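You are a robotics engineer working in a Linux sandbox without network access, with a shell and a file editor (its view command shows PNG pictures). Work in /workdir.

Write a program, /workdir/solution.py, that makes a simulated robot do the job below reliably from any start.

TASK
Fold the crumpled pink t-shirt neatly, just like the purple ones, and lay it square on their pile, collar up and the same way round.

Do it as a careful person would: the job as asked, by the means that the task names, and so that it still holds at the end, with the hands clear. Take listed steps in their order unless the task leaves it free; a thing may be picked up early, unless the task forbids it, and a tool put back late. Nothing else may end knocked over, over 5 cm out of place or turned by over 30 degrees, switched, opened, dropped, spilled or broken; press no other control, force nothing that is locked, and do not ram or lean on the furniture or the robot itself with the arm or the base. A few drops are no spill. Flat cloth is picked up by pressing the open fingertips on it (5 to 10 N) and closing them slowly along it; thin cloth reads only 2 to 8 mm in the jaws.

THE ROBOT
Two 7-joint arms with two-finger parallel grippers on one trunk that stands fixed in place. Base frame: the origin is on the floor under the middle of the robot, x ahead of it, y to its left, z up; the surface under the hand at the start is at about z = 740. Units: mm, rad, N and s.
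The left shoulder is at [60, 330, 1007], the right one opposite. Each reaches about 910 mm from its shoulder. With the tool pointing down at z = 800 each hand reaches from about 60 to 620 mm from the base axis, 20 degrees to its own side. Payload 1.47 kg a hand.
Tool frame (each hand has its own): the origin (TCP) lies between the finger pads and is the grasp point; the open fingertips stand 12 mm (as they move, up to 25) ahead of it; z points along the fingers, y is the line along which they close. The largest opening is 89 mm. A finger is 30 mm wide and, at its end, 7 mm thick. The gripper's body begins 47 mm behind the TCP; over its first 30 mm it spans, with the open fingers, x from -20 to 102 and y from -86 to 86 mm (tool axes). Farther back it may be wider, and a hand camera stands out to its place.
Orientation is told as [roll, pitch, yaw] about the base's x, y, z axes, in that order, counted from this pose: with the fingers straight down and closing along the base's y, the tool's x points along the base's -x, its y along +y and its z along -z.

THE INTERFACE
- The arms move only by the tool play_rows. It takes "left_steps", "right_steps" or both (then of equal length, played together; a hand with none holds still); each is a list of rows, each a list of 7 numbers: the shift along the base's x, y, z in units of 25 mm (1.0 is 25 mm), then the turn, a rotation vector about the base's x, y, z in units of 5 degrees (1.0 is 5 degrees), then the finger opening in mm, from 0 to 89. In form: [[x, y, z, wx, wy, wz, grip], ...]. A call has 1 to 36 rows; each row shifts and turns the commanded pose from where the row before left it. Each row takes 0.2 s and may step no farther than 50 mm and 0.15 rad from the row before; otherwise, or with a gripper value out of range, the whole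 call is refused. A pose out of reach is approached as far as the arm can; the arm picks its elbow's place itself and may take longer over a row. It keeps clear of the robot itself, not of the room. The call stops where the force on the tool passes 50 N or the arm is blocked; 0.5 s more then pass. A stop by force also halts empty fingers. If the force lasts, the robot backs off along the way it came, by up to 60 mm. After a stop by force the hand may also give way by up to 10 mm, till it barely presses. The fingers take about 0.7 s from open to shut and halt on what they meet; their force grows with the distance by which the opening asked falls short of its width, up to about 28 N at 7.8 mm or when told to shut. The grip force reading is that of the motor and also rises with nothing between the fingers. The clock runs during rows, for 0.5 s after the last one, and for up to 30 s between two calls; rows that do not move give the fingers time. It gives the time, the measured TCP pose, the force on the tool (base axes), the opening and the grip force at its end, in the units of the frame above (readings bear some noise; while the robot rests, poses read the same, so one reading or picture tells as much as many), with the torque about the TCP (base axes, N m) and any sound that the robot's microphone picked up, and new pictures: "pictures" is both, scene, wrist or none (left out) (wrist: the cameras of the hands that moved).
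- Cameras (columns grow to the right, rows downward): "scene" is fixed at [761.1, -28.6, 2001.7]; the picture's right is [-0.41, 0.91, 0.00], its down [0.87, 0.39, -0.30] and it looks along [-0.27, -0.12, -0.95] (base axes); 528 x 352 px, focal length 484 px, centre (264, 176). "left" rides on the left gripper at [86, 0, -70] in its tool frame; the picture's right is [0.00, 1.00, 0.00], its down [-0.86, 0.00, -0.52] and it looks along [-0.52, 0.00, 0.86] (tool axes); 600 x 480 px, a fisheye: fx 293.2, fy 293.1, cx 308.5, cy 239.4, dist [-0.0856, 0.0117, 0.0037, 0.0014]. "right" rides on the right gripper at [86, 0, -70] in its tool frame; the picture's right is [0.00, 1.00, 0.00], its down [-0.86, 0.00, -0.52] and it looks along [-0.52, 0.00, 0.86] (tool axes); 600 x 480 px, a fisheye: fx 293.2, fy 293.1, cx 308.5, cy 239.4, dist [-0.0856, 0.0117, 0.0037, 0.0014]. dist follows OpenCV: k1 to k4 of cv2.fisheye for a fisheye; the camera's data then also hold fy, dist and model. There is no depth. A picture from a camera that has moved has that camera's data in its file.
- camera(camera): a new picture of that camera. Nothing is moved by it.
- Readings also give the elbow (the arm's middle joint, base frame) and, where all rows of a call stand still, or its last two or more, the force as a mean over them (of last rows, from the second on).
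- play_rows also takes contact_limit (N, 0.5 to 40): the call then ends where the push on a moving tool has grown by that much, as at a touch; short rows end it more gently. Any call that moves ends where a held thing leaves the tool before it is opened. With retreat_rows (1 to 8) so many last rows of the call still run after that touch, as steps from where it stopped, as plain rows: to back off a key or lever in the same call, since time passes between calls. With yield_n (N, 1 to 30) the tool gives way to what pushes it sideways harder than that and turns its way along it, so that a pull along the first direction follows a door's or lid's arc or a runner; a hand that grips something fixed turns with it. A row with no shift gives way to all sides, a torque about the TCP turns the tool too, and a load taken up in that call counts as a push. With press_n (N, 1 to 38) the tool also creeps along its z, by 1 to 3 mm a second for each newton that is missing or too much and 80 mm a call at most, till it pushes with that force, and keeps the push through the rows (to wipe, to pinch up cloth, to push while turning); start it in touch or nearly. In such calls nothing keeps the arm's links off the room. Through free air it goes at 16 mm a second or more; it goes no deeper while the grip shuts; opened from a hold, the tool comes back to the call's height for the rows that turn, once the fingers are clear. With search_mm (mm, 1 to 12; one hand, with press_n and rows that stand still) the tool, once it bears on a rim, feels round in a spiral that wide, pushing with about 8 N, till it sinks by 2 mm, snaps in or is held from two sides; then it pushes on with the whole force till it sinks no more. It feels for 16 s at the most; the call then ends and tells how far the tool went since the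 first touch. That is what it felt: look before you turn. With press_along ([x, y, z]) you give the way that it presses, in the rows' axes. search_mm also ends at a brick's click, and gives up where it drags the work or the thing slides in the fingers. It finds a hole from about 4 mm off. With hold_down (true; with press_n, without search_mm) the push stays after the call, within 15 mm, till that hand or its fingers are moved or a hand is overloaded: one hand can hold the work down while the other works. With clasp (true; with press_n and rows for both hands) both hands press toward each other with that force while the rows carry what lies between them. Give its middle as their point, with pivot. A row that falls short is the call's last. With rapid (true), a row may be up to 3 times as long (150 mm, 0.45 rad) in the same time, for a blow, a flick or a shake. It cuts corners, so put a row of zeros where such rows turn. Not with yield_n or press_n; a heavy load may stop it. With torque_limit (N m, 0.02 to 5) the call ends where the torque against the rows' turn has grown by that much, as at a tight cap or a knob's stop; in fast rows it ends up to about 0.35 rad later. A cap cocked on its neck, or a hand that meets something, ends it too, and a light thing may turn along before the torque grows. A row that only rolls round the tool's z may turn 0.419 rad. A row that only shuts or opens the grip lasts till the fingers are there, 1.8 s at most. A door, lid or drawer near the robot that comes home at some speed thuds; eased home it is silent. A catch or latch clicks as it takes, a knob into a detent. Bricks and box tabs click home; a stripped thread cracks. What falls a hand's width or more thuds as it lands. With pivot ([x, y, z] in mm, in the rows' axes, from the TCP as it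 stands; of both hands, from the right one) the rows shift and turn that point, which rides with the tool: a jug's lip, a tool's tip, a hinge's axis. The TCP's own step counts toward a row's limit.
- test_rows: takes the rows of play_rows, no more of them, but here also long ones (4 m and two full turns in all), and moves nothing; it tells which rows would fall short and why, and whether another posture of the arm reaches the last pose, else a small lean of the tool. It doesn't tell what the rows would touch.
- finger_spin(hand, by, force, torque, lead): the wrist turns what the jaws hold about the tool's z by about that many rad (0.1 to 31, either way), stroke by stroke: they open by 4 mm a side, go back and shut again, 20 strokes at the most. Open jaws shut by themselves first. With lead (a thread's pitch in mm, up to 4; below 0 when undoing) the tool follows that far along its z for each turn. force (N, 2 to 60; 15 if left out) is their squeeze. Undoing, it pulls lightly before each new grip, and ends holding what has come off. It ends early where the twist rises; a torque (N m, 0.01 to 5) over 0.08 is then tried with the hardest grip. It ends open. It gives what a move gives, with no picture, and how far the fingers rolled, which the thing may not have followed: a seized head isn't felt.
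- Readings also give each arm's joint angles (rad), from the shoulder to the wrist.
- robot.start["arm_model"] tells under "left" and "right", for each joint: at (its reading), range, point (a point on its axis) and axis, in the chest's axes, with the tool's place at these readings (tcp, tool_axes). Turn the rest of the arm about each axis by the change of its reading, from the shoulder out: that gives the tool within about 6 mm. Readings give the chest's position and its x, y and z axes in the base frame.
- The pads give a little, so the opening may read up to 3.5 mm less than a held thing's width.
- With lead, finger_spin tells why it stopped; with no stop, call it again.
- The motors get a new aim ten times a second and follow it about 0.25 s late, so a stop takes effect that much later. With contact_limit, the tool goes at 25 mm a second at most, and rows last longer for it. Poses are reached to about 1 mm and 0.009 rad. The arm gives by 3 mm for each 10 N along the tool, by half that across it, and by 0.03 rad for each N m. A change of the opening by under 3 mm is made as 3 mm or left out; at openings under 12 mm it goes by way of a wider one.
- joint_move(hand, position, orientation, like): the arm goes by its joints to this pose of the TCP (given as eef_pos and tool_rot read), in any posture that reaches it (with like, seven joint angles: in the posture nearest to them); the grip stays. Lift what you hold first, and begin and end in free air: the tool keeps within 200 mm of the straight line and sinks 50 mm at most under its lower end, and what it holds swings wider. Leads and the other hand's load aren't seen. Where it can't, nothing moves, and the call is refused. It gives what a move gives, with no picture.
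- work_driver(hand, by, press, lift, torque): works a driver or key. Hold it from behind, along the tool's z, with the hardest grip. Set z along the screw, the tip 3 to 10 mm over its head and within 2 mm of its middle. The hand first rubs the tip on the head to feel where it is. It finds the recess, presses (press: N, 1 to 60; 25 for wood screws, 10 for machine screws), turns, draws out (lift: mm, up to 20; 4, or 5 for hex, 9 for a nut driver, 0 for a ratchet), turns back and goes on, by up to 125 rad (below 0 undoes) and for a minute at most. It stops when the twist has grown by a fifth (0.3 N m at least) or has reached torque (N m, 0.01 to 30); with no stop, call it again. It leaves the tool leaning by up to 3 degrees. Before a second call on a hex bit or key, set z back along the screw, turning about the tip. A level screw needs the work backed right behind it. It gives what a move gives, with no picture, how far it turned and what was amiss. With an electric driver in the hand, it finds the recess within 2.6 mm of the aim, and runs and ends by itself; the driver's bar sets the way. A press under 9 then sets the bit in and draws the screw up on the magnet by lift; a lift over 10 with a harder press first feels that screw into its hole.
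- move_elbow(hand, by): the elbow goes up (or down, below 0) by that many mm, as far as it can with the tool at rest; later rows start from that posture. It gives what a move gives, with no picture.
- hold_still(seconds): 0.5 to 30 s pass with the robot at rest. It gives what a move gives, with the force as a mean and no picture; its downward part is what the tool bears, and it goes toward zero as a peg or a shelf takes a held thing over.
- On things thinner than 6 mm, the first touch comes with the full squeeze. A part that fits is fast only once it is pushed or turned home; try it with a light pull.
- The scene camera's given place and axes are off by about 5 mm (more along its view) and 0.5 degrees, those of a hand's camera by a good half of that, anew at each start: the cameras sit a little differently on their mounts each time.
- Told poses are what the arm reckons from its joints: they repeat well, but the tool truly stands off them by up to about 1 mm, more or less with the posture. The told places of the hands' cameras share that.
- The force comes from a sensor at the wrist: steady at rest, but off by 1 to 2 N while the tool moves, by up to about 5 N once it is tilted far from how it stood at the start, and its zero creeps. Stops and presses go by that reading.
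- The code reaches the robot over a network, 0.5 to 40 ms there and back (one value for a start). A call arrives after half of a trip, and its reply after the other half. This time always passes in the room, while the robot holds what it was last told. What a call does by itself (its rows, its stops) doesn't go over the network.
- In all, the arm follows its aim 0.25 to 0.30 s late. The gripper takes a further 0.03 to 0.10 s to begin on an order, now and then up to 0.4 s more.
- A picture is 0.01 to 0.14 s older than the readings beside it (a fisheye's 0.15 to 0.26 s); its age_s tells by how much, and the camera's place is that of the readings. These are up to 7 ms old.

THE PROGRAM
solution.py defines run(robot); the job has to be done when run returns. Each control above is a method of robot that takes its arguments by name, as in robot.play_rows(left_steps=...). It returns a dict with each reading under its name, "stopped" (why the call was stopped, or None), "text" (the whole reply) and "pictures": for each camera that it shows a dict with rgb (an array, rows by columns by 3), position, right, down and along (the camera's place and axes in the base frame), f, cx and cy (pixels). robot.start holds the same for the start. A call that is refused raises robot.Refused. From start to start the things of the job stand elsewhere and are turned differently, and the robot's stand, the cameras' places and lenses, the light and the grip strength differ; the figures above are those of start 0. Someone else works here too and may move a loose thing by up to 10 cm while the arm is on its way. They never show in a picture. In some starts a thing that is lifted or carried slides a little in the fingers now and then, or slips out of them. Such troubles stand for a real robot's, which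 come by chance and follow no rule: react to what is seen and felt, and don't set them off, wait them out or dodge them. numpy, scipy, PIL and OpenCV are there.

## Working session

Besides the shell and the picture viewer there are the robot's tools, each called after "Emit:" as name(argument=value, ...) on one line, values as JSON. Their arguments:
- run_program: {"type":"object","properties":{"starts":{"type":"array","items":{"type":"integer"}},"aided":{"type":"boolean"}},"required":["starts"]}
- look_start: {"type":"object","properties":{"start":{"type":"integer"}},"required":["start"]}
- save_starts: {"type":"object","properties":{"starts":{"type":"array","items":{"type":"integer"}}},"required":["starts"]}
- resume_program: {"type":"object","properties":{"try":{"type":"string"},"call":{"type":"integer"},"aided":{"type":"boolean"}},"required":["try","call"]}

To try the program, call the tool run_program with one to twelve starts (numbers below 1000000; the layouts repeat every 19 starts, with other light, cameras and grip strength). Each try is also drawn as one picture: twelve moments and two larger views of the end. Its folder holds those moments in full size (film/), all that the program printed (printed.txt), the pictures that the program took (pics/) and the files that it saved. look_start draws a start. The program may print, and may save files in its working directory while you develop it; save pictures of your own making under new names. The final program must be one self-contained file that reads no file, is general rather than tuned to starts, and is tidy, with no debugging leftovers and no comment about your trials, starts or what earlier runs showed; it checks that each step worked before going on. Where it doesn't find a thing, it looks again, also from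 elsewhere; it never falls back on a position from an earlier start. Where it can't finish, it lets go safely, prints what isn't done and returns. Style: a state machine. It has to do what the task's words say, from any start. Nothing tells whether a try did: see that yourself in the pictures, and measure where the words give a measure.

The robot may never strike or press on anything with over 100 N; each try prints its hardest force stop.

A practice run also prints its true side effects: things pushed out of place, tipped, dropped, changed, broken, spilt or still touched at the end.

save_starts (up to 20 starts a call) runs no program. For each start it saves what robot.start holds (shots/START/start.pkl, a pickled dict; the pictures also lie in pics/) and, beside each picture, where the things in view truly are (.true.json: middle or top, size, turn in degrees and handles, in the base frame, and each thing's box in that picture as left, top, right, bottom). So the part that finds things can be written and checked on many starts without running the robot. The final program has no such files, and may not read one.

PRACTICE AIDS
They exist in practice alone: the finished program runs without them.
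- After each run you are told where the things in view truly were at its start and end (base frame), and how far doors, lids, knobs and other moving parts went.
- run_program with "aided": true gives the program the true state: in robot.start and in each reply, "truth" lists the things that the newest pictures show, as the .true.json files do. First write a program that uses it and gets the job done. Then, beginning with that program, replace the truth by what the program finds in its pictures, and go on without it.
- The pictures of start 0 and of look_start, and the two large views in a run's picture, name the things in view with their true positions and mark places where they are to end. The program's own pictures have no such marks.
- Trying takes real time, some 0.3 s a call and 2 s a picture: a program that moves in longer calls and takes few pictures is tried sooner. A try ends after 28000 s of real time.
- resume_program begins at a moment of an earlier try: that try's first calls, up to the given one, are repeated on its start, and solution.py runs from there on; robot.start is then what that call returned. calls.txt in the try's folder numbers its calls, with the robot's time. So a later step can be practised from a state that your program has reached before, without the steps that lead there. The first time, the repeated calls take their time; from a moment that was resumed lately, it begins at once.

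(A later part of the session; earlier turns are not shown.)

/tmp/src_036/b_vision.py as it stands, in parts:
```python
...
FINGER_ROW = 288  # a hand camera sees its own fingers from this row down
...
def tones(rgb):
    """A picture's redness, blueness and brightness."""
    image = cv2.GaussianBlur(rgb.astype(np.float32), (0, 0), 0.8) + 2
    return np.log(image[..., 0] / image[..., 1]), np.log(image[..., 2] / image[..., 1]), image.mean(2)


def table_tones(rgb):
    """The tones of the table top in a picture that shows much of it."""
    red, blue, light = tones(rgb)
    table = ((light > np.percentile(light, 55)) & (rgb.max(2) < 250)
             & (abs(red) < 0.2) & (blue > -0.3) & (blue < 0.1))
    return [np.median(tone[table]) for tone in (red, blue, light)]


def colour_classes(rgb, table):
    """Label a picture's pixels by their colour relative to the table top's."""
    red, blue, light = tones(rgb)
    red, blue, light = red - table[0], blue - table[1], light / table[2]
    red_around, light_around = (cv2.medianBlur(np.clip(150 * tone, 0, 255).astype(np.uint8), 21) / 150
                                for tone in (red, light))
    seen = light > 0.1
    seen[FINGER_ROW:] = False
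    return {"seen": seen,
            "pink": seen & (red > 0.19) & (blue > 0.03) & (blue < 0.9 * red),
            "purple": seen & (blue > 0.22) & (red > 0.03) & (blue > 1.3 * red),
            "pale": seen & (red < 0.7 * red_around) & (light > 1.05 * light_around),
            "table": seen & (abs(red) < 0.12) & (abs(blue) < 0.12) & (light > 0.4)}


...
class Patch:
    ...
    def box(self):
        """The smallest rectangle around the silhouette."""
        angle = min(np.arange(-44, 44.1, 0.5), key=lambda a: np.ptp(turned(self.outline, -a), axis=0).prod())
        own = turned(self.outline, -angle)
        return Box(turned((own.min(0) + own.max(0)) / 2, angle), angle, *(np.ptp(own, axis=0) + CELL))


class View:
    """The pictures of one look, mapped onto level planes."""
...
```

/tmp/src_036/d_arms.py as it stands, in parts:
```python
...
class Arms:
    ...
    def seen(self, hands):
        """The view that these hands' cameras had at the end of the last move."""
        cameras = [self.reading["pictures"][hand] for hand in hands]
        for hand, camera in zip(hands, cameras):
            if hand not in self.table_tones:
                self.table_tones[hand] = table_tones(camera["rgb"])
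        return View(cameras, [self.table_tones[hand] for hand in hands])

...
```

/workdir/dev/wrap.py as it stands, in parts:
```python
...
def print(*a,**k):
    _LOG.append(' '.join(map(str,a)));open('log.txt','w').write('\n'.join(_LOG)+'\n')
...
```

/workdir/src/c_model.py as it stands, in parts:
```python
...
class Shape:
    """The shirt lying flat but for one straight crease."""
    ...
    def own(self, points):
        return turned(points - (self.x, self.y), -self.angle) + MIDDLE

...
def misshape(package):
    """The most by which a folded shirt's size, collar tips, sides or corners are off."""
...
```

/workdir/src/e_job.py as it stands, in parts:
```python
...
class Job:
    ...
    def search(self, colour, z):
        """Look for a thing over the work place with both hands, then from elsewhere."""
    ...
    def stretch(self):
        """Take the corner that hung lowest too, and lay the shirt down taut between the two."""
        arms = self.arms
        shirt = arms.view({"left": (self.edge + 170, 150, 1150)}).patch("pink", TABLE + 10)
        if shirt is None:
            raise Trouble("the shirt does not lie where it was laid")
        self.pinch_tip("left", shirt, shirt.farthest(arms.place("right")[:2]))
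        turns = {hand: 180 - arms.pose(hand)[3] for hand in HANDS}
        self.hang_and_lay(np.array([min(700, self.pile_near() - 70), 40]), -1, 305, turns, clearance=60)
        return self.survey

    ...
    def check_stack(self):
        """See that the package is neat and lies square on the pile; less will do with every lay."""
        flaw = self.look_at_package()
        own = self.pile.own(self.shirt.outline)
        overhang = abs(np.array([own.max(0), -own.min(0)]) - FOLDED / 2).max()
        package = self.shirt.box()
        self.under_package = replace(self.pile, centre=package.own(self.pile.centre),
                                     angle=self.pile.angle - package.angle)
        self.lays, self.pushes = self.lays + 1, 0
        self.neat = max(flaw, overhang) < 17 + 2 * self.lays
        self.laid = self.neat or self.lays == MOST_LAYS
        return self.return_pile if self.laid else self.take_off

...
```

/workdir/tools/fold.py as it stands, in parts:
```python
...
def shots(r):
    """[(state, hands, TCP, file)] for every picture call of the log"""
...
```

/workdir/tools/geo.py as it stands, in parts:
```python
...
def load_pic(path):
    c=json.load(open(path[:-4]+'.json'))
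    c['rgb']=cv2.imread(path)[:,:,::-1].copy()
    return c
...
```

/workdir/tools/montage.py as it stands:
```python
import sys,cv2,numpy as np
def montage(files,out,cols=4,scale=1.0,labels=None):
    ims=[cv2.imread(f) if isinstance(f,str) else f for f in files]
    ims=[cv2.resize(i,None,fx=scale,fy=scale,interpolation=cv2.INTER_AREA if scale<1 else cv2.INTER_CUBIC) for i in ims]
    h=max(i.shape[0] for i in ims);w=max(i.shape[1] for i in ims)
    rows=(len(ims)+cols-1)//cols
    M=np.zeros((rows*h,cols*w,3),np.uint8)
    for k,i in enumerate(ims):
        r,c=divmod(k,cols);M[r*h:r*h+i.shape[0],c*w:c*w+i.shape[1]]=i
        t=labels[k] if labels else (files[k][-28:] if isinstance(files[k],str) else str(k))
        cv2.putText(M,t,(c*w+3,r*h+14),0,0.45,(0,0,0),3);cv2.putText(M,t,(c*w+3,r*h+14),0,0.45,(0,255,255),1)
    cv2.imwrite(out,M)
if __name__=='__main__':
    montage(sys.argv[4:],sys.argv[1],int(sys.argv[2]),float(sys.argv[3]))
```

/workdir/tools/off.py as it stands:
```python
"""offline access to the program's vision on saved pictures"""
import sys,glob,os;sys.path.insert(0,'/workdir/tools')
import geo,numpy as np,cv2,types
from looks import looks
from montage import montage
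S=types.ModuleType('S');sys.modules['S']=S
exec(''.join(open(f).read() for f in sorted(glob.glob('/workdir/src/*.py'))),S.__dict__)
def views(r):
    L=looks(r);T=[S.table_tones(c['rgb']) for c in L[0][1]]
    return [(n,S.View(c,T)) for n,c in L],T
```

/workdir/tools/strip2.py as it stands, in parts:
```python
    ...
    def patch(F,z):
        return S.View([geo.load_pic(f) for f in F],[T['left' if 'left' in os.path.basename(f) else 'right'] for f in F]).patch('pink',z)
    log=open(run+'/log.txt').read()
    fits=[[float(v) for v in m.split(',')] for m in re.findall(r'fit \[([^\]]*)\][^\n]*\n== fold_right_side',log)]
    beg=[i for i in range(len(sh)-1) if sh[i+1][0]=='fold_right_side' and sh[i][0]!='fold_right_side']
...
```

```bash
cd /workdir; cat tools/packs.py; cat tools/fold.py; ls runs/038_start73/pics | sed -n 1,200p | grep -v json | tr '\n' ' ' | cut -c1-1800; grep -n "MIS" runs/038_start73/log.txt
```

```text
"""packs.py RUN starts [first|last|all] : packages at check_stack and at the last look"""
import sys;sys.path.insert(0,'/workdir/tools')
from off import *
from fold import shots
ims=[];lab=[];mode=sys.argv[3] if len(sys.argv)>3 else 'all'
for s in sys.argv[2].split(','):
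    run=f'/workdir/runs/{sys.argv[1]}_start{s}'
    sh=shots(run);first=[f for st,k,F in sh for f in F if 'right' in f and geo.load_pic(f)['position'][2]>1100][0]
    T=S.table_tones(geo.load_pic(first)['rgb'])
    C=[x for x in sh if x[0]=='check_stack'];L=[x for x in sh if x[0]=='follow_pile'][-1:]
    for st,k,F in {'first':C,'last':L,'all':C+L}[mode]:
        c=geo.load_pic(F[-1]);v=S.View([c],[T]);p=v.patch('pink',S.PACKAGE_TOP)
        if p is None: continue
        b=p.box();x,y=b.centre;im=geo.topview(c,z=S.PACKAGE_TOP,xr=(x-150,x+150),yr=(y-140,y+140),res=0.9)
        ims.append(im[:332,:310]);lab.append(f'{s} {k} {st[:5]} {S.misshape(p):.0f}')
montage(ims,'/workdir/view/m.png',min(6,len(ims)),1,lab)
"""fold.py RUN starts [which] : the looks from the flat shirt to the checked package (which: attempt, default 0)"""
import sys,glob,os,re; sys.path.insert(0,'/workdir/tools')
import geo,numpy as np,cv2
from montage import montage
def shots(r):
    """[(state, hands, TCP, file)] for every picture call of the log"""
    fs={}
    for f in glob.glob(r+'/pics/*.png'):
        if 'scene' not in f: fs.setdefault(int(os.path.basename(f).split('_')[0]),[]).append(f)
    keys=sorted(fs);state='';calls=[]
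    for l in open(r+'/log.txt'):
        if l.startswith('== '): state=l.split()[1]
        if l.startswith('#') and ' PIC ' in l: calls.append(state)
    keys=keys[-len(calls):]
    return [(st,k,sorted(fs[k])) for st,k in zip(calls,keys)]
if __name__=='__main__':
    run=sys.argv[1];res=float(os.environ.get('RES',1.8));ims=[];lab=[];rows=[]
    for s in sys.argv[2].split(','):
        s,_,w=s.partition(':');w=int(w or 0)
        sh=[(st,k,geo.load_pic(f[-1])) for st,k,f in shots(f'/workdir/runs/{run}_start{s}')]
        sh=[x for x in sh if x[2]['position'][2]>1100]
        begins=[i for i in range(1,len(sh)) if sh[i][0]=='fold_right_side' and sh[i-1][0]!='fold_right_side']
        if not begins: continue
        i=begins[w];row=[sh[i-1]]
        for x in sh[i:]:
            if x[0] in('draw_pile','lay_hem_on_pile'): continue
            if x[0] not in('fold_right_side','fold_left_side','turn_hem_back','fold_collar_over','check_stack'): break
            row.append(x)
        cy=np.mean([geo.load_pic(f)['position'][1] for st,k,F in shots(f'/workdir/runs/{run}_start{s}') if k==row[0][1] for f in F])
        rows.append([(f'{s} {k} {st[:9]}',geo.topview(c,z=818 if st=='check_stack' else 750,xr=(260,830),yr=(cy-w2,cy+w2),res=res)) for j,(st,k,c) in enumerate(row) for w2 in [260 if j<3 else 215 if j<4 else 140]])
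    W=max(sum(i.shape[1] for _,i in r) for r in rows);out=[]
    for r in rows:
        for l,i in r: cv2.putText(i,l,(25,12),0,0.42,(0,0,0),3);cv2.putText(i,l,(25,12),0,0.42,(0,255,255),1)
        im=np.hstack([i for _,i in r]);out.append(np.pad(im,((0,2),(0,W-im.shape[1]),(0,0))))
    cv2.imwrite('/workdir/view/m.png',np.vstack(out))
000_left.png 000_right.png 000_scene.png 004_left.png 004_right.png 005_left.png 005_right.png 008_right.png 009_right.png 016_left.png 018_left.png 029_left.png 029_right.png 031_left.png 031_right.png 048_left.png 048_right.png 050_left.png 050_right.png 061_left.png 061_right.png 062_left.png 062_right.png 076_left.png 076_right.png 079_right.png 085_right.png 086_right.png 093_right.png 095_left.png 101_left.png 102_left.png 108_left.png 111_left.png 111_right.png 117_left.png 117_right.png 120_right.png 129_right.png 136_right.png 137_left.png 137_right.png 140_left.png 140_right.png 146_left.png 146_right.png 148_left.png 148_right.png 155_right.png 157_left.png 157_right.png 159_right.png 163_right.png 169_left.png 169_right.png 171_right.png 177_right.png 180_left.png 180_right.png 182_right.png 183_right.png 188_right.png 193_left.png 195_left.png 204_left.png 204_right.png 207_right.png 208_right.png 213_left.png 215_left.png 224_left.png 224_right.png 225_left.png 225_right.png 234_left.png 234_right.png 237_right.png 238_right.png 243_left.png 244_left.png 256_left.png 256_right.png 257_left.png 257_right.png 268_left.png 268_right.png 269_left.png 269_right.png 278_left.png 278_right.png 280_right.png 285_right.png 286_right.png 292_right.png 294_left.png 299_left.png 300_left.png 306_left.png 308_left.png 308_right.png 
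220:   MIS 169 size 244 184 tips [-2.0, 6.0] fill 72
530:   MIS 21 size 225 204 tips [-12.0, -6.0] fill 87
545:   MIS 24 size 223 203 tips [-15.0, -9.0] fill 87
```

```bash
cd /workdir; cat tools/off.py; cat > /tmp/oe.py <<'E'
import sys;sys.path.insert(0,'/workdir/tools')
from off import *
run='/workdir/runs/038_start73'
T=S.table_tones(geo.load_pic(run+'/pics/004_right.png')['rgb']);print(T)
c=geo.load_pic(run+'/pics/155_right.png');rgb=c['rgb']
cl=S.colour_classes(rgb,T)
m=rgb.copy();m[~cl['pink']]//=3
red,blue,light=S.tones(rgb)
sat=(rgb[...,0]>250)
s=np.dstack([sat*255]*3).astype(np.uint8)
cv2.imwrite('/workdir/view/m.png',cv2.resize(np.hstack([rgb[:300,150:450],m[:300,150:450],s[:300,150:450]])[...,::-1],None,fx=1.6,fy=1.6))
for y in range(100,260,12):
    print([tuple(int(v) for v in rgb[y,x]) for x in range(230,390,22)])
E
python /tmp/oe.py
```

```text
"""offline access to the program's vision on saved pictures"""
import sys,glob,os;sys.path.insert(0,'/workdir/tools')
import geo,numpy as np,cv2,types
from looks import looks
from montage import montage
S=types.ModuleType('S');sys.modules['S']=S
exec(''.join(open(f).read() for f in sorted(glob.glob('/workdir/src/*.py'))),S.__dict__)
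def views(r):
    L=looks(r);T=[S.table_tones(c['rgb']) for c in L[0][1]]
    return [(n,S.View(c,T)) for n,c in L],T
[np.float32(0.06525558), np.float32(-0.13013107), np.float32(203.84435)]
[(136, 134, 131), (134, 132, 129), (254, 171, 182), (254, 173, 181), (255, 180, 191), (240, 159, 168), (163, 133, 149), (119, 117, 114)]
[(138, 137, 133), (214, 160, 192), (255, 179, 189), (255, 174, 182), (223, 147, 156), (243, 161, 169), (211, 154, 169), (118, 116, 112)]
[(139, 137, 134), (250, 189, 204), (255, 190, 200), (255, 228, 231), (248, 164, 175), (204, 132, 139), (252, 169, 178), (118, 118, 114)]
[(141, 139, 135), (248, 190, 208), (255, 202, 212), (255, 226, 232), (255, 206, 210), (205, 134, 141), (255, 181, 191), (120, 118, 117)]
[(141, 138, 135), (219, 171, 188), (255, 207, 218), (253, 191, 202), (255, 234, 236), (255, 198, 198), (255, 182, 193), (119, 117, 115)]
[(146, 145, 141), (179, 152, 171), (252, 215, 224), (255, 194, 206), (254, 230, 167), (244, 160, 175), (253, 184, 195), (123, 120, 117)]
[(145, 141, 138), (142, 135, 135), (254, 200, 212), (250, 186, 195), (255, 216, 216), (217, 143, 151), (255, 179, 190), (121, 120, 117)]
[(152, 150, 147), (159, 152, 148), (254, 178, 188), (216, 152, 158), (216, 144, 151), (179, 125, 128), (208, 135, 143), (111, 111, 106)]
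[(149, 146, 144), (147, 143, 139), (212, 138, 146), (196, 147, 146), (129, 81, 85), (145, 89, 94), (151, 96, 98), (94, 93, 90)]
[(154, 152, 148), (149, 148, 146), (202, 129, 136), (167, 105, 109), (132, 82, 85), (141, 88, 91), (141, 90, 92), (118, 117, 113)]
[(154, 151, 147), (155, 153, 149), (228, 160, 165), (169, 122, 124), (94, 78, 76), (66, 58, 57), (74, 72, 69), (140, 138, 133)]
[(255, 255, 253), (255, 255, 253), (255, 253, 252), (255, 254, 249), (230, 211, 189), (173, 157, 137), (172, 157, 137), (226, 210, 186)]
[(253, 254, 254), (255, 255, 255), (255, 255, 255), (255, 255, 255), (251, 232, 206), (175, 160, 138), (165, 149, 128), (185, 171, 148)]
[(255, 255, 255), (254, 254, 254), (255, 255, 255), (255, 255, 255), (255, 243, 216), (183, 168, 146), (157, 141, 121), (152, 139, 117)]
```

View /workdir/view/m.png

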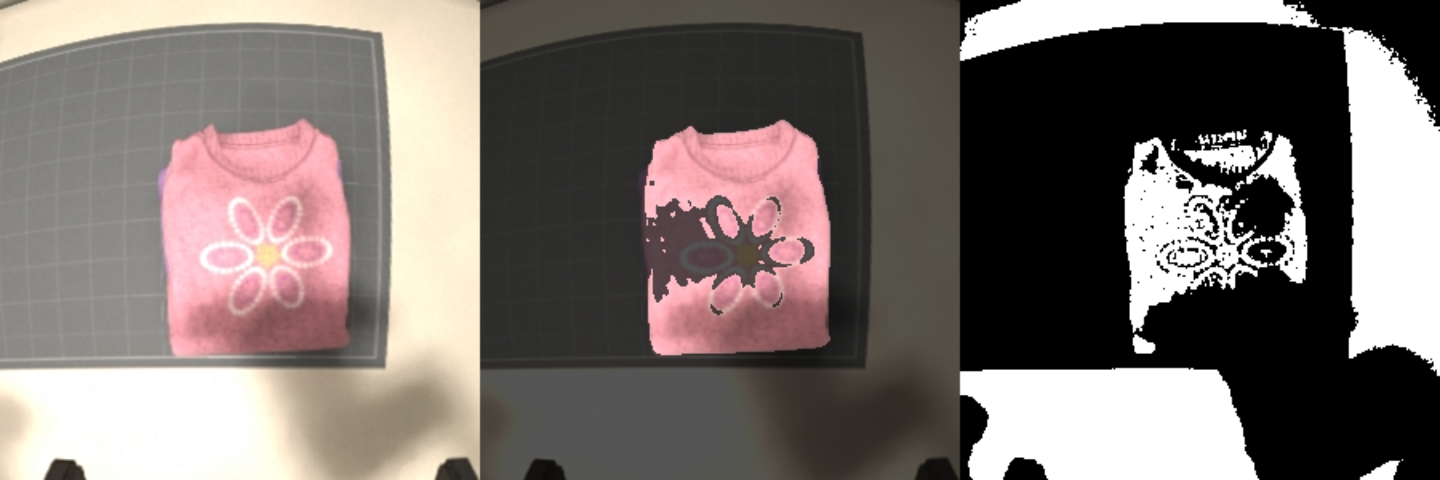

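```bash
cd /workdir; cp -r src /tmp/src_038; python - <<'E'
import re
p='src/b_vision.py';s=open(p).read()
s=s.replace('''    seen[FINGER_ROW:] = False
    return {"seen": seen,
            "pink": seen & (red > 0.19) & (blue > 0.03) & (blue < 0.9 * red),
''','''    seen[FINGER_ROW:] = False
    red_clipped = (rgb[..., 0] > 246) & (rgb[..., 1:].max(2) < 244)
    return {"seen": seen,
            "pink": seen & ((red > 0.19) & (blue > 0.03) & (blue < 0.9 * red) | red_clipped & (blue > 0.09)),
''')
open(p,'w').write(s)
E
cat > /tmp/oe2.py <<'E'
import sys;sys.path.insert(0,'/workdir/tools')
from off import *
from fold import shots
out=[]
for run in sorted(glob.glob('/workdir/runs/03[68]_start*')):
    sh=shots(run);T={}
    for st,k,F in sh:
        for f in F:
            h='left' if 'left' in f else 'right'
            c=geo.load_pic(f);rgb=c['rgb']
            if h not in T: T[h]=S.table_tones(rgb)
            if (rgb[:288,:,0]>246).sum()<50: continue
            red,blue,light=S.tones(rgb);red-=T[h][0];blue-=T[h][1]
            old=(red>0.19)&(blue>0.03)&(blue<0.9*red)
            new=(rgb[...,0]>246)&(rgb[...,1:].max(2)<244)&(blue>0.09)&~old;new[288:]=0
            out.append((int(new.sum()),f,old,new))
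out.sort(key=lambda x:-x[0])
print([(n,f.split('runs/')[1].replace('/pics/',':').replace('_start','s')) for n,f,_,_ in out[:24]])
ims=[];seen={}
for n,f,old,new in out:
    r=f.split('/pics')[0];seen[r]=seen.get(r,0)+1
    if seen[r]>2: continue
    rgb=geo.load_pic(f)['rgb'].copy();rgb[new]=(0,255,0);ims.append(rgb[:288,60:540])
    if len(ims)==12: break
montage(ims,'/workdir/view/m.png',4,0.8,['']*12)
E
time python /tmp/oe2.py
```

```text
[(27199, '038s73:208_right.png'), (17282, '038s73:163_right.png'), (13644, '038s73:079_right.png'), (11134, '038s73:159_right.png'), (11046, '038s73:225_right.png'), (8162, '038s73:237_right.png'), (7574, '038s73:286_right.png'), (7441, '038s73:048_right.png'), (6650, '038s73:234_right.png'), (5409, '038s73:278_right.png'), (4637, '038s73:269_right.png'), (4244, '038s60:126_right.png'), (3219, '038s73:207_right.png'), (2700, '038s73:155_right.png'), (2370, '038s73:238_right.png'), (2206, '038s73:157_right.png'), (2147, '038s60:235_right.png'), (2025, '038s60:240_right.png'), (1695, '038s73:111_right.png'), (1673, '038s73:341_right.png'), (1583, '038s73:349_right.png'), (1541, '038s73:204_right.png'), (1441, '038s73:062_right.png'), (1241, '038s68:381_right.png')]
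real	0m27.867s
user	0m26.413s
sys	0m0.820s
```

View /workdir/view/m.png

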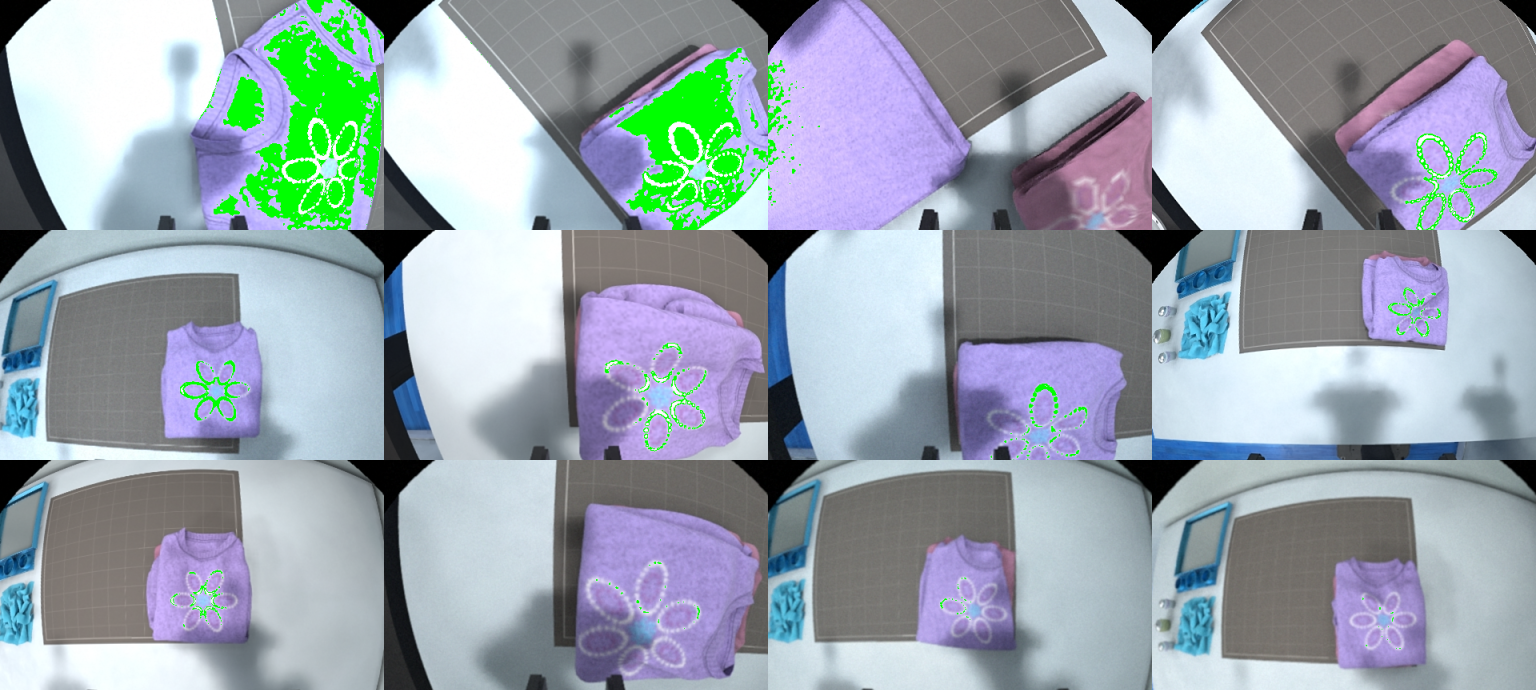

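```bash
cd /workdir; cat tools/strip2.py | head -50; cat > /tmp/col.py <<'E'
import sys;sys.path.insert(0,'/workdir/tools')
from off import *
from fold import shots
import re
for run in sorted(glob.glob('/workdir/runs/03[68]_start*')):
    sh=shots(run);T={}
    for f in sh[0][2]: T['left' if 'left' in f else 'right']=S.table_tones(geo.load_pic(f)['rgb'])
    def V(F): return S.View([geo.load_pic(f) for f in F],[T['left' if 'left' in f else 'right'] for f in F])
    L=open(run+'/log.txt').read().split('\n')
    fits=[];last=None
    for l in L:
        if ' fit ' in l: last=eval(re.search(r'\[.*\]',l)[0])
        if l.startswith('== fold_right'): fits.append(last)
    begins=[i for i in range(1,len(sh)) if sh[i][0]=='fold_right_side' and sh[i-1][0]!='fold_right_side']
    for i,fit in zip(begins,fits):
        shape=S.Shape(*fit);p=V(sh[i-1][2]).patch('pink',745)
        u,v=shape.own(p.outline).T
        tips=[v[np.argmax(np.where(s*v>0,u,0))] for s in(1,-1)]
        # collar centre by the centroid of the cloth beyond u=405
        o=shape.own(p.points);cen=o[o[:,0]>u.max()-22,1];cen=(cen.min()+cen.max())/2
        body=[(v[(u>a)&(u<a+30)].max()+v[(u>a)&(u<a+30)].min())/2 for a in(30,180)]
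        out=f'{run[-11:]} sl{fit[-1]:3.0f} tips {np.round(tips)} mid {np.mean(tips):4.0f} cen {cen:4.0f} body {np.round(body)}'
        for j in range(i,len(sh)):
            if sh[j][0] in('survey','take_off','hang_and_lay'): break
            if sh[j][0]=='turn_hem_back' and sh[j-1][0]=='fold_left_side':
                q=V(sh[j-1][2]).patch('pink',750);u,v=shape.own(q.outline).T
                out+=' strip '+' '.join(f'{v[(u>a)&(u<a+20)].max():.0f}/{-v[(u>a)&(u<a+20)].min():.0f}' for a in(20,120,210,300,360))
            if sh[j][0]=='check_stack':
                q=V(sh[j][2]).patch('pink',S.PACKAGE_TOP);b=q.box();al,ac=b.own(q.outline).T
                t=[ac[np.argmax(np.where(s*ac>0,al,0))] for s in(1,-1)]
                out+=f' | pack {b.length:.0f}x{b.width:.0f} collar {np.mean(t):.0f} mis {S.misshape(q):.0f}';break
        print(out)
E
python /tmp/col.py
```

```text
"""strip2.py RUN starts : right half width and collar tips: flat, after each look of the right fold, and after the left"""
import sys,re;sys.path.insert(0,'/workdir/tools')
from off import *
from fold import shots
A={}
for s in sys.argv[2].split(','):
    run=f'/workdir/runs/{sys.argv[1]}_start{s}'
    sh=shots(run);T={}
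    for h in('left','right'):
        T[h]=S.table_tones(geo.load_pic([f for st,k,F in sh for f in F if h in os.path.basename(f)][0])['rgb'])
    def patch(F,z):
        return S.View([geo.load_pic(f) for f in F],[T['left' if 'left' in os.path.basename(f) else 'right'] for f in F]).patch('pink',z)
    log=open(run+'/log.txt').read()
    fits=[[float(v) for v in m.split(',')] for m in re.findall(r'fit \[([^\]]*)\][^\n]*\n== fold_right_side',log)]
    beg=[i for i in range(len(sh)-1) if sh[i+1][0]=='fold_right_side' and sh[i][0]!='fold_right_side']
    mid=[i for i in range(len(sh)-1) if sh[i][0]=='fold_right_side' and sh[i+1][0]!='fold_right_side']
    ends=[i for i in range(len(sh)-1) if sh[i][0]=='fold_left_side' and sh[i+1][0]!='fold_left_side']
    for fit,*I in zip(fits,beg,mid,ends):
        shape=S.Shape(*fit[:5]);out=f'{s} sl{fit[8]:3.0f}'
        for n,i in enumerate(I):
            p=patch(sh[i][2],748);u,v=shape.own(p.outline).T
            r=[round(v[abs(u-a)<6].max()) for a in(200,385)];l=[round(-v[abs(u-a)<6].min()) for a in(200,385)]
            tips=[round(v[np.argmax(np.where(sd*v>20,u,0))]) for sd in(1,-1)]
            out+=f' | R{r} L{l} t{tips}';A.setdefault(n,[]).append(r+l+tips)
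        print(out.replace(', ',','))
for n in A: print(n,np.round(np.median(A[n],0)))
036_start39 sl 19 tips [ 53. -49.] mid    2 cen    5 body [-0.  2.] strip 73/81 80/82 81/84 83/87 79/91 | pack 219x190 collar -11 mis 15
036_start45 sl 20 tips [ 51. -45.] mid    3 cen    5 body [-3.  0.] strip 74/82 86/88 93/88 94/88 94/88 | pack 220x204 collar 0 mis 16
036_start47 sl 12 tips [ 55. -37.] mid    9 cen    5 body [-2.  1.] strip 70/81 83/86 88/87 91/89 92/90 | pack 220x192 collar -2 mis 8
036_start48 sl  8 tips [ 49. -47.] mid    1 cen    6 body [-1.  0.] strip 67/83 75/83 79/83 81/87 81/95 | pack 213x193 collar -5 mis 15
036_start49 sl 12 tips [ 55. -39.] mid    8 cen    6 body [-2. -0.] strip 73/79 73/82 76/86 80/88 83/90 | pack 209x215 collar -10 mis 53
036_start49 sl 26 tips [ 55. -51.] mid    2 cen   -0 body [2. 0.] strip 63/83 77/89 87/92 91/90 90/88 | pack 212x208 collar -6 mis 31
036_start50 sl 21 tips [ 51. -47.] mid    2 cen    3 body [-1. -2.] strip 76/80 85/89 87/89 87/89 84/88 | pack 228x204 collar -3 mis 16
036_start51 sl 33 tips [ 54. -48.] mid    3 cen    9 body [1. 3.] strip 72/82 86/84 85/85 76/87 67/87 | pack 210x192 collar 10 mis 50
036_start52 sl 11 tips [ 56. -44.] mid    6 cen    0 body [-2.  1.] strip 74/76 83/78 84/77 83/84 77/88 | pack 208x196 collar 4 mis 36
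036_start52 sl 27 tips [ 43. -53.] mid   -5 cen   -1 body [1. 0.] strip 72/84 84/88 82/92 57/93 33/95 | pack 225x199 collar -6 mis 55
036_start53 sl 29 tips [ 44. -38.] mid    3 cen   19 body [ 1. -7.] strip 73/79 84/85 86/94 80/100 77/101 | pack 218x215 collar -18 mis 27
036_start54 sl 27 tips [ 51. -41.] mid    5 cen    5 body [-1. -3.] strip 85/66 92/81 91/92 85/97 79/97 | pack 222x206 collar -3 mis 18
036_start55 sl 28 tips [ 50. -53.] mid   -1 cen    9 body [1. 1.] strip 79/78 87/84 86/85 85/91 81/95
036_start56 sl 10 tips [ 57. -43.] mid    7 cen   10 body [-0. -0.] strip 72/74 85/80 90/81 93/86 89/85 | pack 222x192 collar -10 mis 12
038_start57 sl 11 tips [ 57. -39.] mid    9 cen    3 body [-2. -1.] strip 65/75 68/78 74/78 77/85 79/85
038_start59 sl 37 tips [ 50. -44.] mid    3 cen    2 body [-1. -2.] strip 67/71 77/73 82/72 88/66 90/62 | pack 231x184 collar -8 mis 18
038_start60 sl 10 tips [ 56. -46.] mid    5 cen    3 body [-0. -1.] strip 40/82 52/85 62/82 68/82 65/85 | pack 222x164 collar -12 mis 24
038_start61 sl 48 tips [ 59. -45.] mid    7 cen    2 body [-2.  1.] strip 69/85 76/86 78/84 83/87 88/88 | pack 224x201 collar -2 mis 13
038_start62 sl 28 tips [ 42. -48.] mid   -3 cen    5 body [1. 1.] strip 70/82 74/93 79/89 86/86 87/77 | pack 221x203 collar -0 mis 20
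038_start62 sl 12 tips [ 54. -46.] mid    4 cen    4 body [-0. -1.] strip 71/71 77/69 79/71 81/75 78/81 | pack 232x182 collar -10 mis 15
038_start65 sl 22 tips [ 53. -45.] mid    4 cen    5 body [-0.  1.] strip 72/76 81/79 80/76 83/75 83/76 | pack 238x184 collar 9 mis 21
038_start65 sl  9 tips [ 59. -45.] mid    7 cen   12 body [-5.  2.] strip 77/75 93/75 91/75 91/81 90/84 | pack 224x194 collar -6 mis 14
038_start68 sl 32 tips [ 56. -48.] mid    4 cen    3 body [-0. -0.] strip 77/85 92/85 98/84 95/82 94/82 | pack 230x214 collar -7 mis 26
038_start68 sl 27 tips [ 58. -36.] mid   11 cen    6 body [-2.  1.] strip 75/75 79/73 85/79 86/82 88/84 | pack 231x193 collar -8 mis 14
038_start70 sl 12 tips [ 55. -39.] mid    8 cen    9 body [-1. -1.] strip 70/74 70/78 76/81 77/81 77/86 | pack 230x200 collar -12 mis 20
038_start70 sl 15 tips [ 59. -41.] mid    9 cen    9 body [-1. -0.] strip 58/84 68/82 73/81 79/80 83/82 | pack 228x182 collar -8 mis 13
038_start71 sl 16 tips [ 56. -38.] mid    9 cen    2 body [2. 3.] strip 80/78 83/73 80/74 79/79 78/82 | pack 230x202 collar -17 mis 28
038_start72 sl 12 tips [ 55. -43.] mid    6 cen   11 body [-1. -0.] strip 73/75 66/76 68/76 78/80 81/89 | pack 234x187 collar -9 mis 16
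038_start73 sl 25 tips [ 55. -43.] mid    6 cen   11 body [-1. -1.] strip 68/65 74/70 79/80 82/85 81/86 | pack 242x186 collar -1 mis 15
038_start73 sl 23 tips [ 56. -42.] mid    7 cen    4 body [-3.  0.] strip 76/80 86/82 90/82 90/84 87/85 | pack 225x204 collar -9 mis 21
038_start74 sl 52 tips [ 58. -46.] mid    6 cen   10 body [-1.  1.] strip 70/82 80/78 82/78 84/80 84/81 | pack 226x188 collar 6 mis 17
```

```bash
cd /workdir; for s in 74 68 70 72 62 59 61 65 73; do echo "-- $s"; grep -B5 "CHECK" runs/038_start$s/log.txt | grep -E "^    T|^    P|CHECK|MIS" | cut -c1-260; done
```

```text
-- 74
    T [[703, 123, 808], [703, 65, 809], [676, 77, 825], [677, 170, 815]] neck [800.0, 95.0, 804.0] open 0.27 top 847.0 corners [[581, 165, 813], [593, -9, 821], [808, 21, 813], [798, 174, 809]]
    P [([690.0, 93.0, 792.0], -90.0), ([696.0, 87.0, 771.0], -89.0), ([699.0, 91.0, 750.0], -91.0)]
   MIS 17 size 226 188 tips [1.0, 11.0] fill 89
   CHECK far,left / near,right [[10.0, -8.0], [-12.0, 8.0]] neat True
-- 68
    T [[767, 93, 813], [755, 57, 822], [689, 57, 808], [684, 124, 811]] neck [806.0, 85.0, 804.0] open 0.3 top 842.0 corners [[594, 168, 809], [604, -40, 823], [814, 6, 813], [794, 171, 812]]
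    P [([701.0, 75.0, 792.0], -86.0), ([706.0, 72.0, 771.0], -85.0), ([711.0, 77.0, 750.0], -88.0)]
   MIS 26 size 230 214 tips [-10.0, -3.0] fill 86
   CHECK far,left / near,right [[8.0, 10.0], [-8.0, 16.0]] neat False
    T [[779, 105, 810], [773, 43, 813], [725, 72, 822], [734, 140, 812]] neck [843.0, 58.0, 804.0] open 0.28 top 839.0 corners [[622, 145, 823], [626, -28, 817], [844, -16, 812], [834, 147, 811]]
    P [([732.0, 59.0, 792.0], -91.0), ([734.0, 52.0, 771.0], -90.0), ([739.0, 56.0, 750.0], -93.0)]
   MIS 14 size 231 193 tips [-11.0, -5.0] fill 90
   CHECK far,left / near,right [[11.0, 4.0], [-7.0, 0.0]] neat True
-- 70
    T [[684, 124, 810], [655, 71, 811], [647, 140, 832], [611, 196, 804]] neck [752.0, 88.0, 804.0] open 0.28 top 842.0 corners [[541, 187, 806], [543, 6, 818], [741, 16, 810], [740, 178, 815]]
    P [([649.0, 102.0, 792.0], -89.0), ([655.0, 97.0, 771.0], -88.0), ([658.0, 101.0, 750.0], -90.0)]
   MIS 20 size 230 200 tips [-14.0, -10.0] fill 89
   CHECK far,left / near,right [[-1.0, 3.0], [2.0, 8.0]] neat False
    T [[680, 125, 818], [656, 102, 810], [668, 174, 829], [583, 193, 814]] neck [736.0, 107.0, 804.0] open 0.26 top 842.0 corners [[527, 196, 820], [532, 24, 822], [738, 25, 807], [729, 195, 810]]
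    P [([646.0, 114.0, 792.0], -87.0), ([651.0, 110.0, 771.0], -86.0), ([656.0, 114.0, 750.0], -89.0)]
   MIS 13 size 228 182 tips [-11.0, -5.0] fill 90
   CHECK far,left / near,right [[-5.0, -3.0], [2.0, -1.0]] neat True
-- 72
    T [[666, 72, 817], [682, 26, 814], [679, 84, 834], [635, 108, 815]] neck [747.0, 21.0, 800.0] open 0.28 top 845.0 corners [[530, -41, 831], [740, -53, 817], [744, 114, 810], [539, 132, 823]]
    P [([629.0, 37.0, 792.0], -92.0), ([632.0, 29.0, 771.0], -91.0), ([638.0, 33.0, 750.0], -94.0)]
   MIS 16 size 234 187 tips [-11.0, -7.0] fill 90
   CHECK far,left / near,right [[18.0, -1.0], [-16.0, 0.0]] neat True
-- 62
    T [[678, 132, 817], [666, 68, 811], [636, 133, 824], [602, 151, 815]] neck [751.0, 107.0, 806.0] open 0.27 top 853.0 corners [[541, 208, 810], [545, 17, 807], [738, 33, 818], [723, 189, 813]]
    P [([639.0, 106.0, 792.0], -88.0), ([650.0, 105.0, 750.0], -89.0)]
   MIS 20 size 221 203 tips [-20.0, 20.0] fill 88
   CHECK far,left / near,right [[4.0, 16.0], [-13.0, -2.0]] neat False
    T [[666, 104, 819], [679, 86, 823], [644, 125, 843], [630, 123, 816]] neck [741.0, 75.0, 806.0] open 0.26 top 849.0 corners [[524, 168, 819], [529, -5, 814], [748, 8, 810], [737, 155, 816]]
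    P [([633.0, 88.0, 792.0], -92.0), ([637.0, 80.0, 771.0], -91.0), ([642.0, 83.0, 750.0], -93.0)]
   MIS 15 size 232 182 tips [-15.0, -5.0] fill 91
   CHECK far,left / near,right [[4.0, -7.0], [-2.0, -1.0]] neat True
-- 59
    T [[725, 67, 811], [732, 51, 816], [689, 120, 824], [676, 100, 818]] neck [787.0, 55.0, 804.0] open 0.25 top 842.0 corners [[575, 134, 824], [592, -39, 809], [803, -7, 805], [784, 136, 824]]
    P [([693.0, 48.0, 792.0], -84.0), ([699.0, 46.0, 771.0], -83.0), ([704.0, 50.0, 750.0], -86.0)]
   MIS 18 size 231 184 tips [-18.0, 1.0] fill 88
   CHECK far,left / near,right [[8.0, 7.0], [-7.0, -12.0]] neat True
-- 61
    T [[674, 87, 818], [683, 53, 812], [633, 64, 807], [605, 148, 811]] neck [740.0, 59.0, 805.0] open 0.28 top 841.0 corners [[525, 154, 815], [536, -40, 806], [730, -23, 811], [714, 157, 822]]
    P [([644.0, 57.0, 771.0], -88.0), ([648.0, 61.0, 750.0], -90.0)]
   MIS 13 size 224 201 tips [-7.0, 3.0] fill 89
   CHECK far,left / near,right [[1.0, 5.0], [-8.0, 6.0]] neat True
-- 65
    T [[685, 111, 817], [697, 61, 815], [681, 155, 835], [607, 181, 820]] neck [761.0, 122.0, 811.0] open 0.27 top 853.0 corners [[547, 193, 817], [555, 17, 827], [769, 42, 817], [752, 187, 819]]
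    P [([649.0, 103.0, 792.0], -88.0), ([656.0, 98.0, 771.0], -87.0), ([661.0, 102.0, 750.0], -89.0)]
   MIS 21 size 238 184 tips [-3.0, 21.0] fill 86
   CHECK far,left / near,right [[22.0, 9.0], [-15.0, -14.0]] neat False
    T [[660, 118, 809], [681, 66, 814], [619, 121, 827], [619, 168, 812]] neck [730.0, 89.0, 804.0] open 0.28 top 841.0 corners [[518, 186, 823], [526, -3, 817], [728, 12, 810], [732, 183, 812]]
    P [([634.0, 105.0, 792.0], -92.0), ([655.0, 79.0, 771.0], -91.0), ([661.0, 82.0, 750.0], -94.0)]
   MIS 14 size 224 194 tips [-7.0, -5.0] fill 89
   CHECK far,left / near,right [[-10.0, 1.0], [5.0, 5.0]] neat True
-- 73
    T [[666, 23, 812], [650, -28, 810], [643, 46, 834], [624, 65, 820]] neck [744.0, 7.0, 803.0] open 0.28 top 843.0 corners [[515, 89, 830], [527, -90, 818], [736, -71, 813], [735, 85, 822]]
    P [([624.0, 14.0, 792.0], -88.0), ([636.0, -1.0, 771.0], -87.0), ([640.0, 3.0, 750.0], -90.0)]
   MIS 169 size 244 184 tips [-2.0, 6.0] fill 72
   CHECK far,left / near,right [[19.0, -6.0], [-5.0, 1.0]] neat False
    T [[658, 30, 814], [653, -26, 812], [642, 42, 829], [573, 44, 822]] neck [725.0, -3.0, 804.0] open 0.28 top 847.0 corners [[509, 89, 818], [527, -99, 829], [726, -87, 819], [722, 79, 818]]
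    P [([617.0, 7.0, 792.0], -91.0), ([631.0, -8.0, 750.0], -93.0)]
   MIS 21 size 225 204 tips [-12.0, -6.0] fill 87
   CHECK far,left / near,right [[3.0, 6.0], [-7.0, 8.0]] neat True
```

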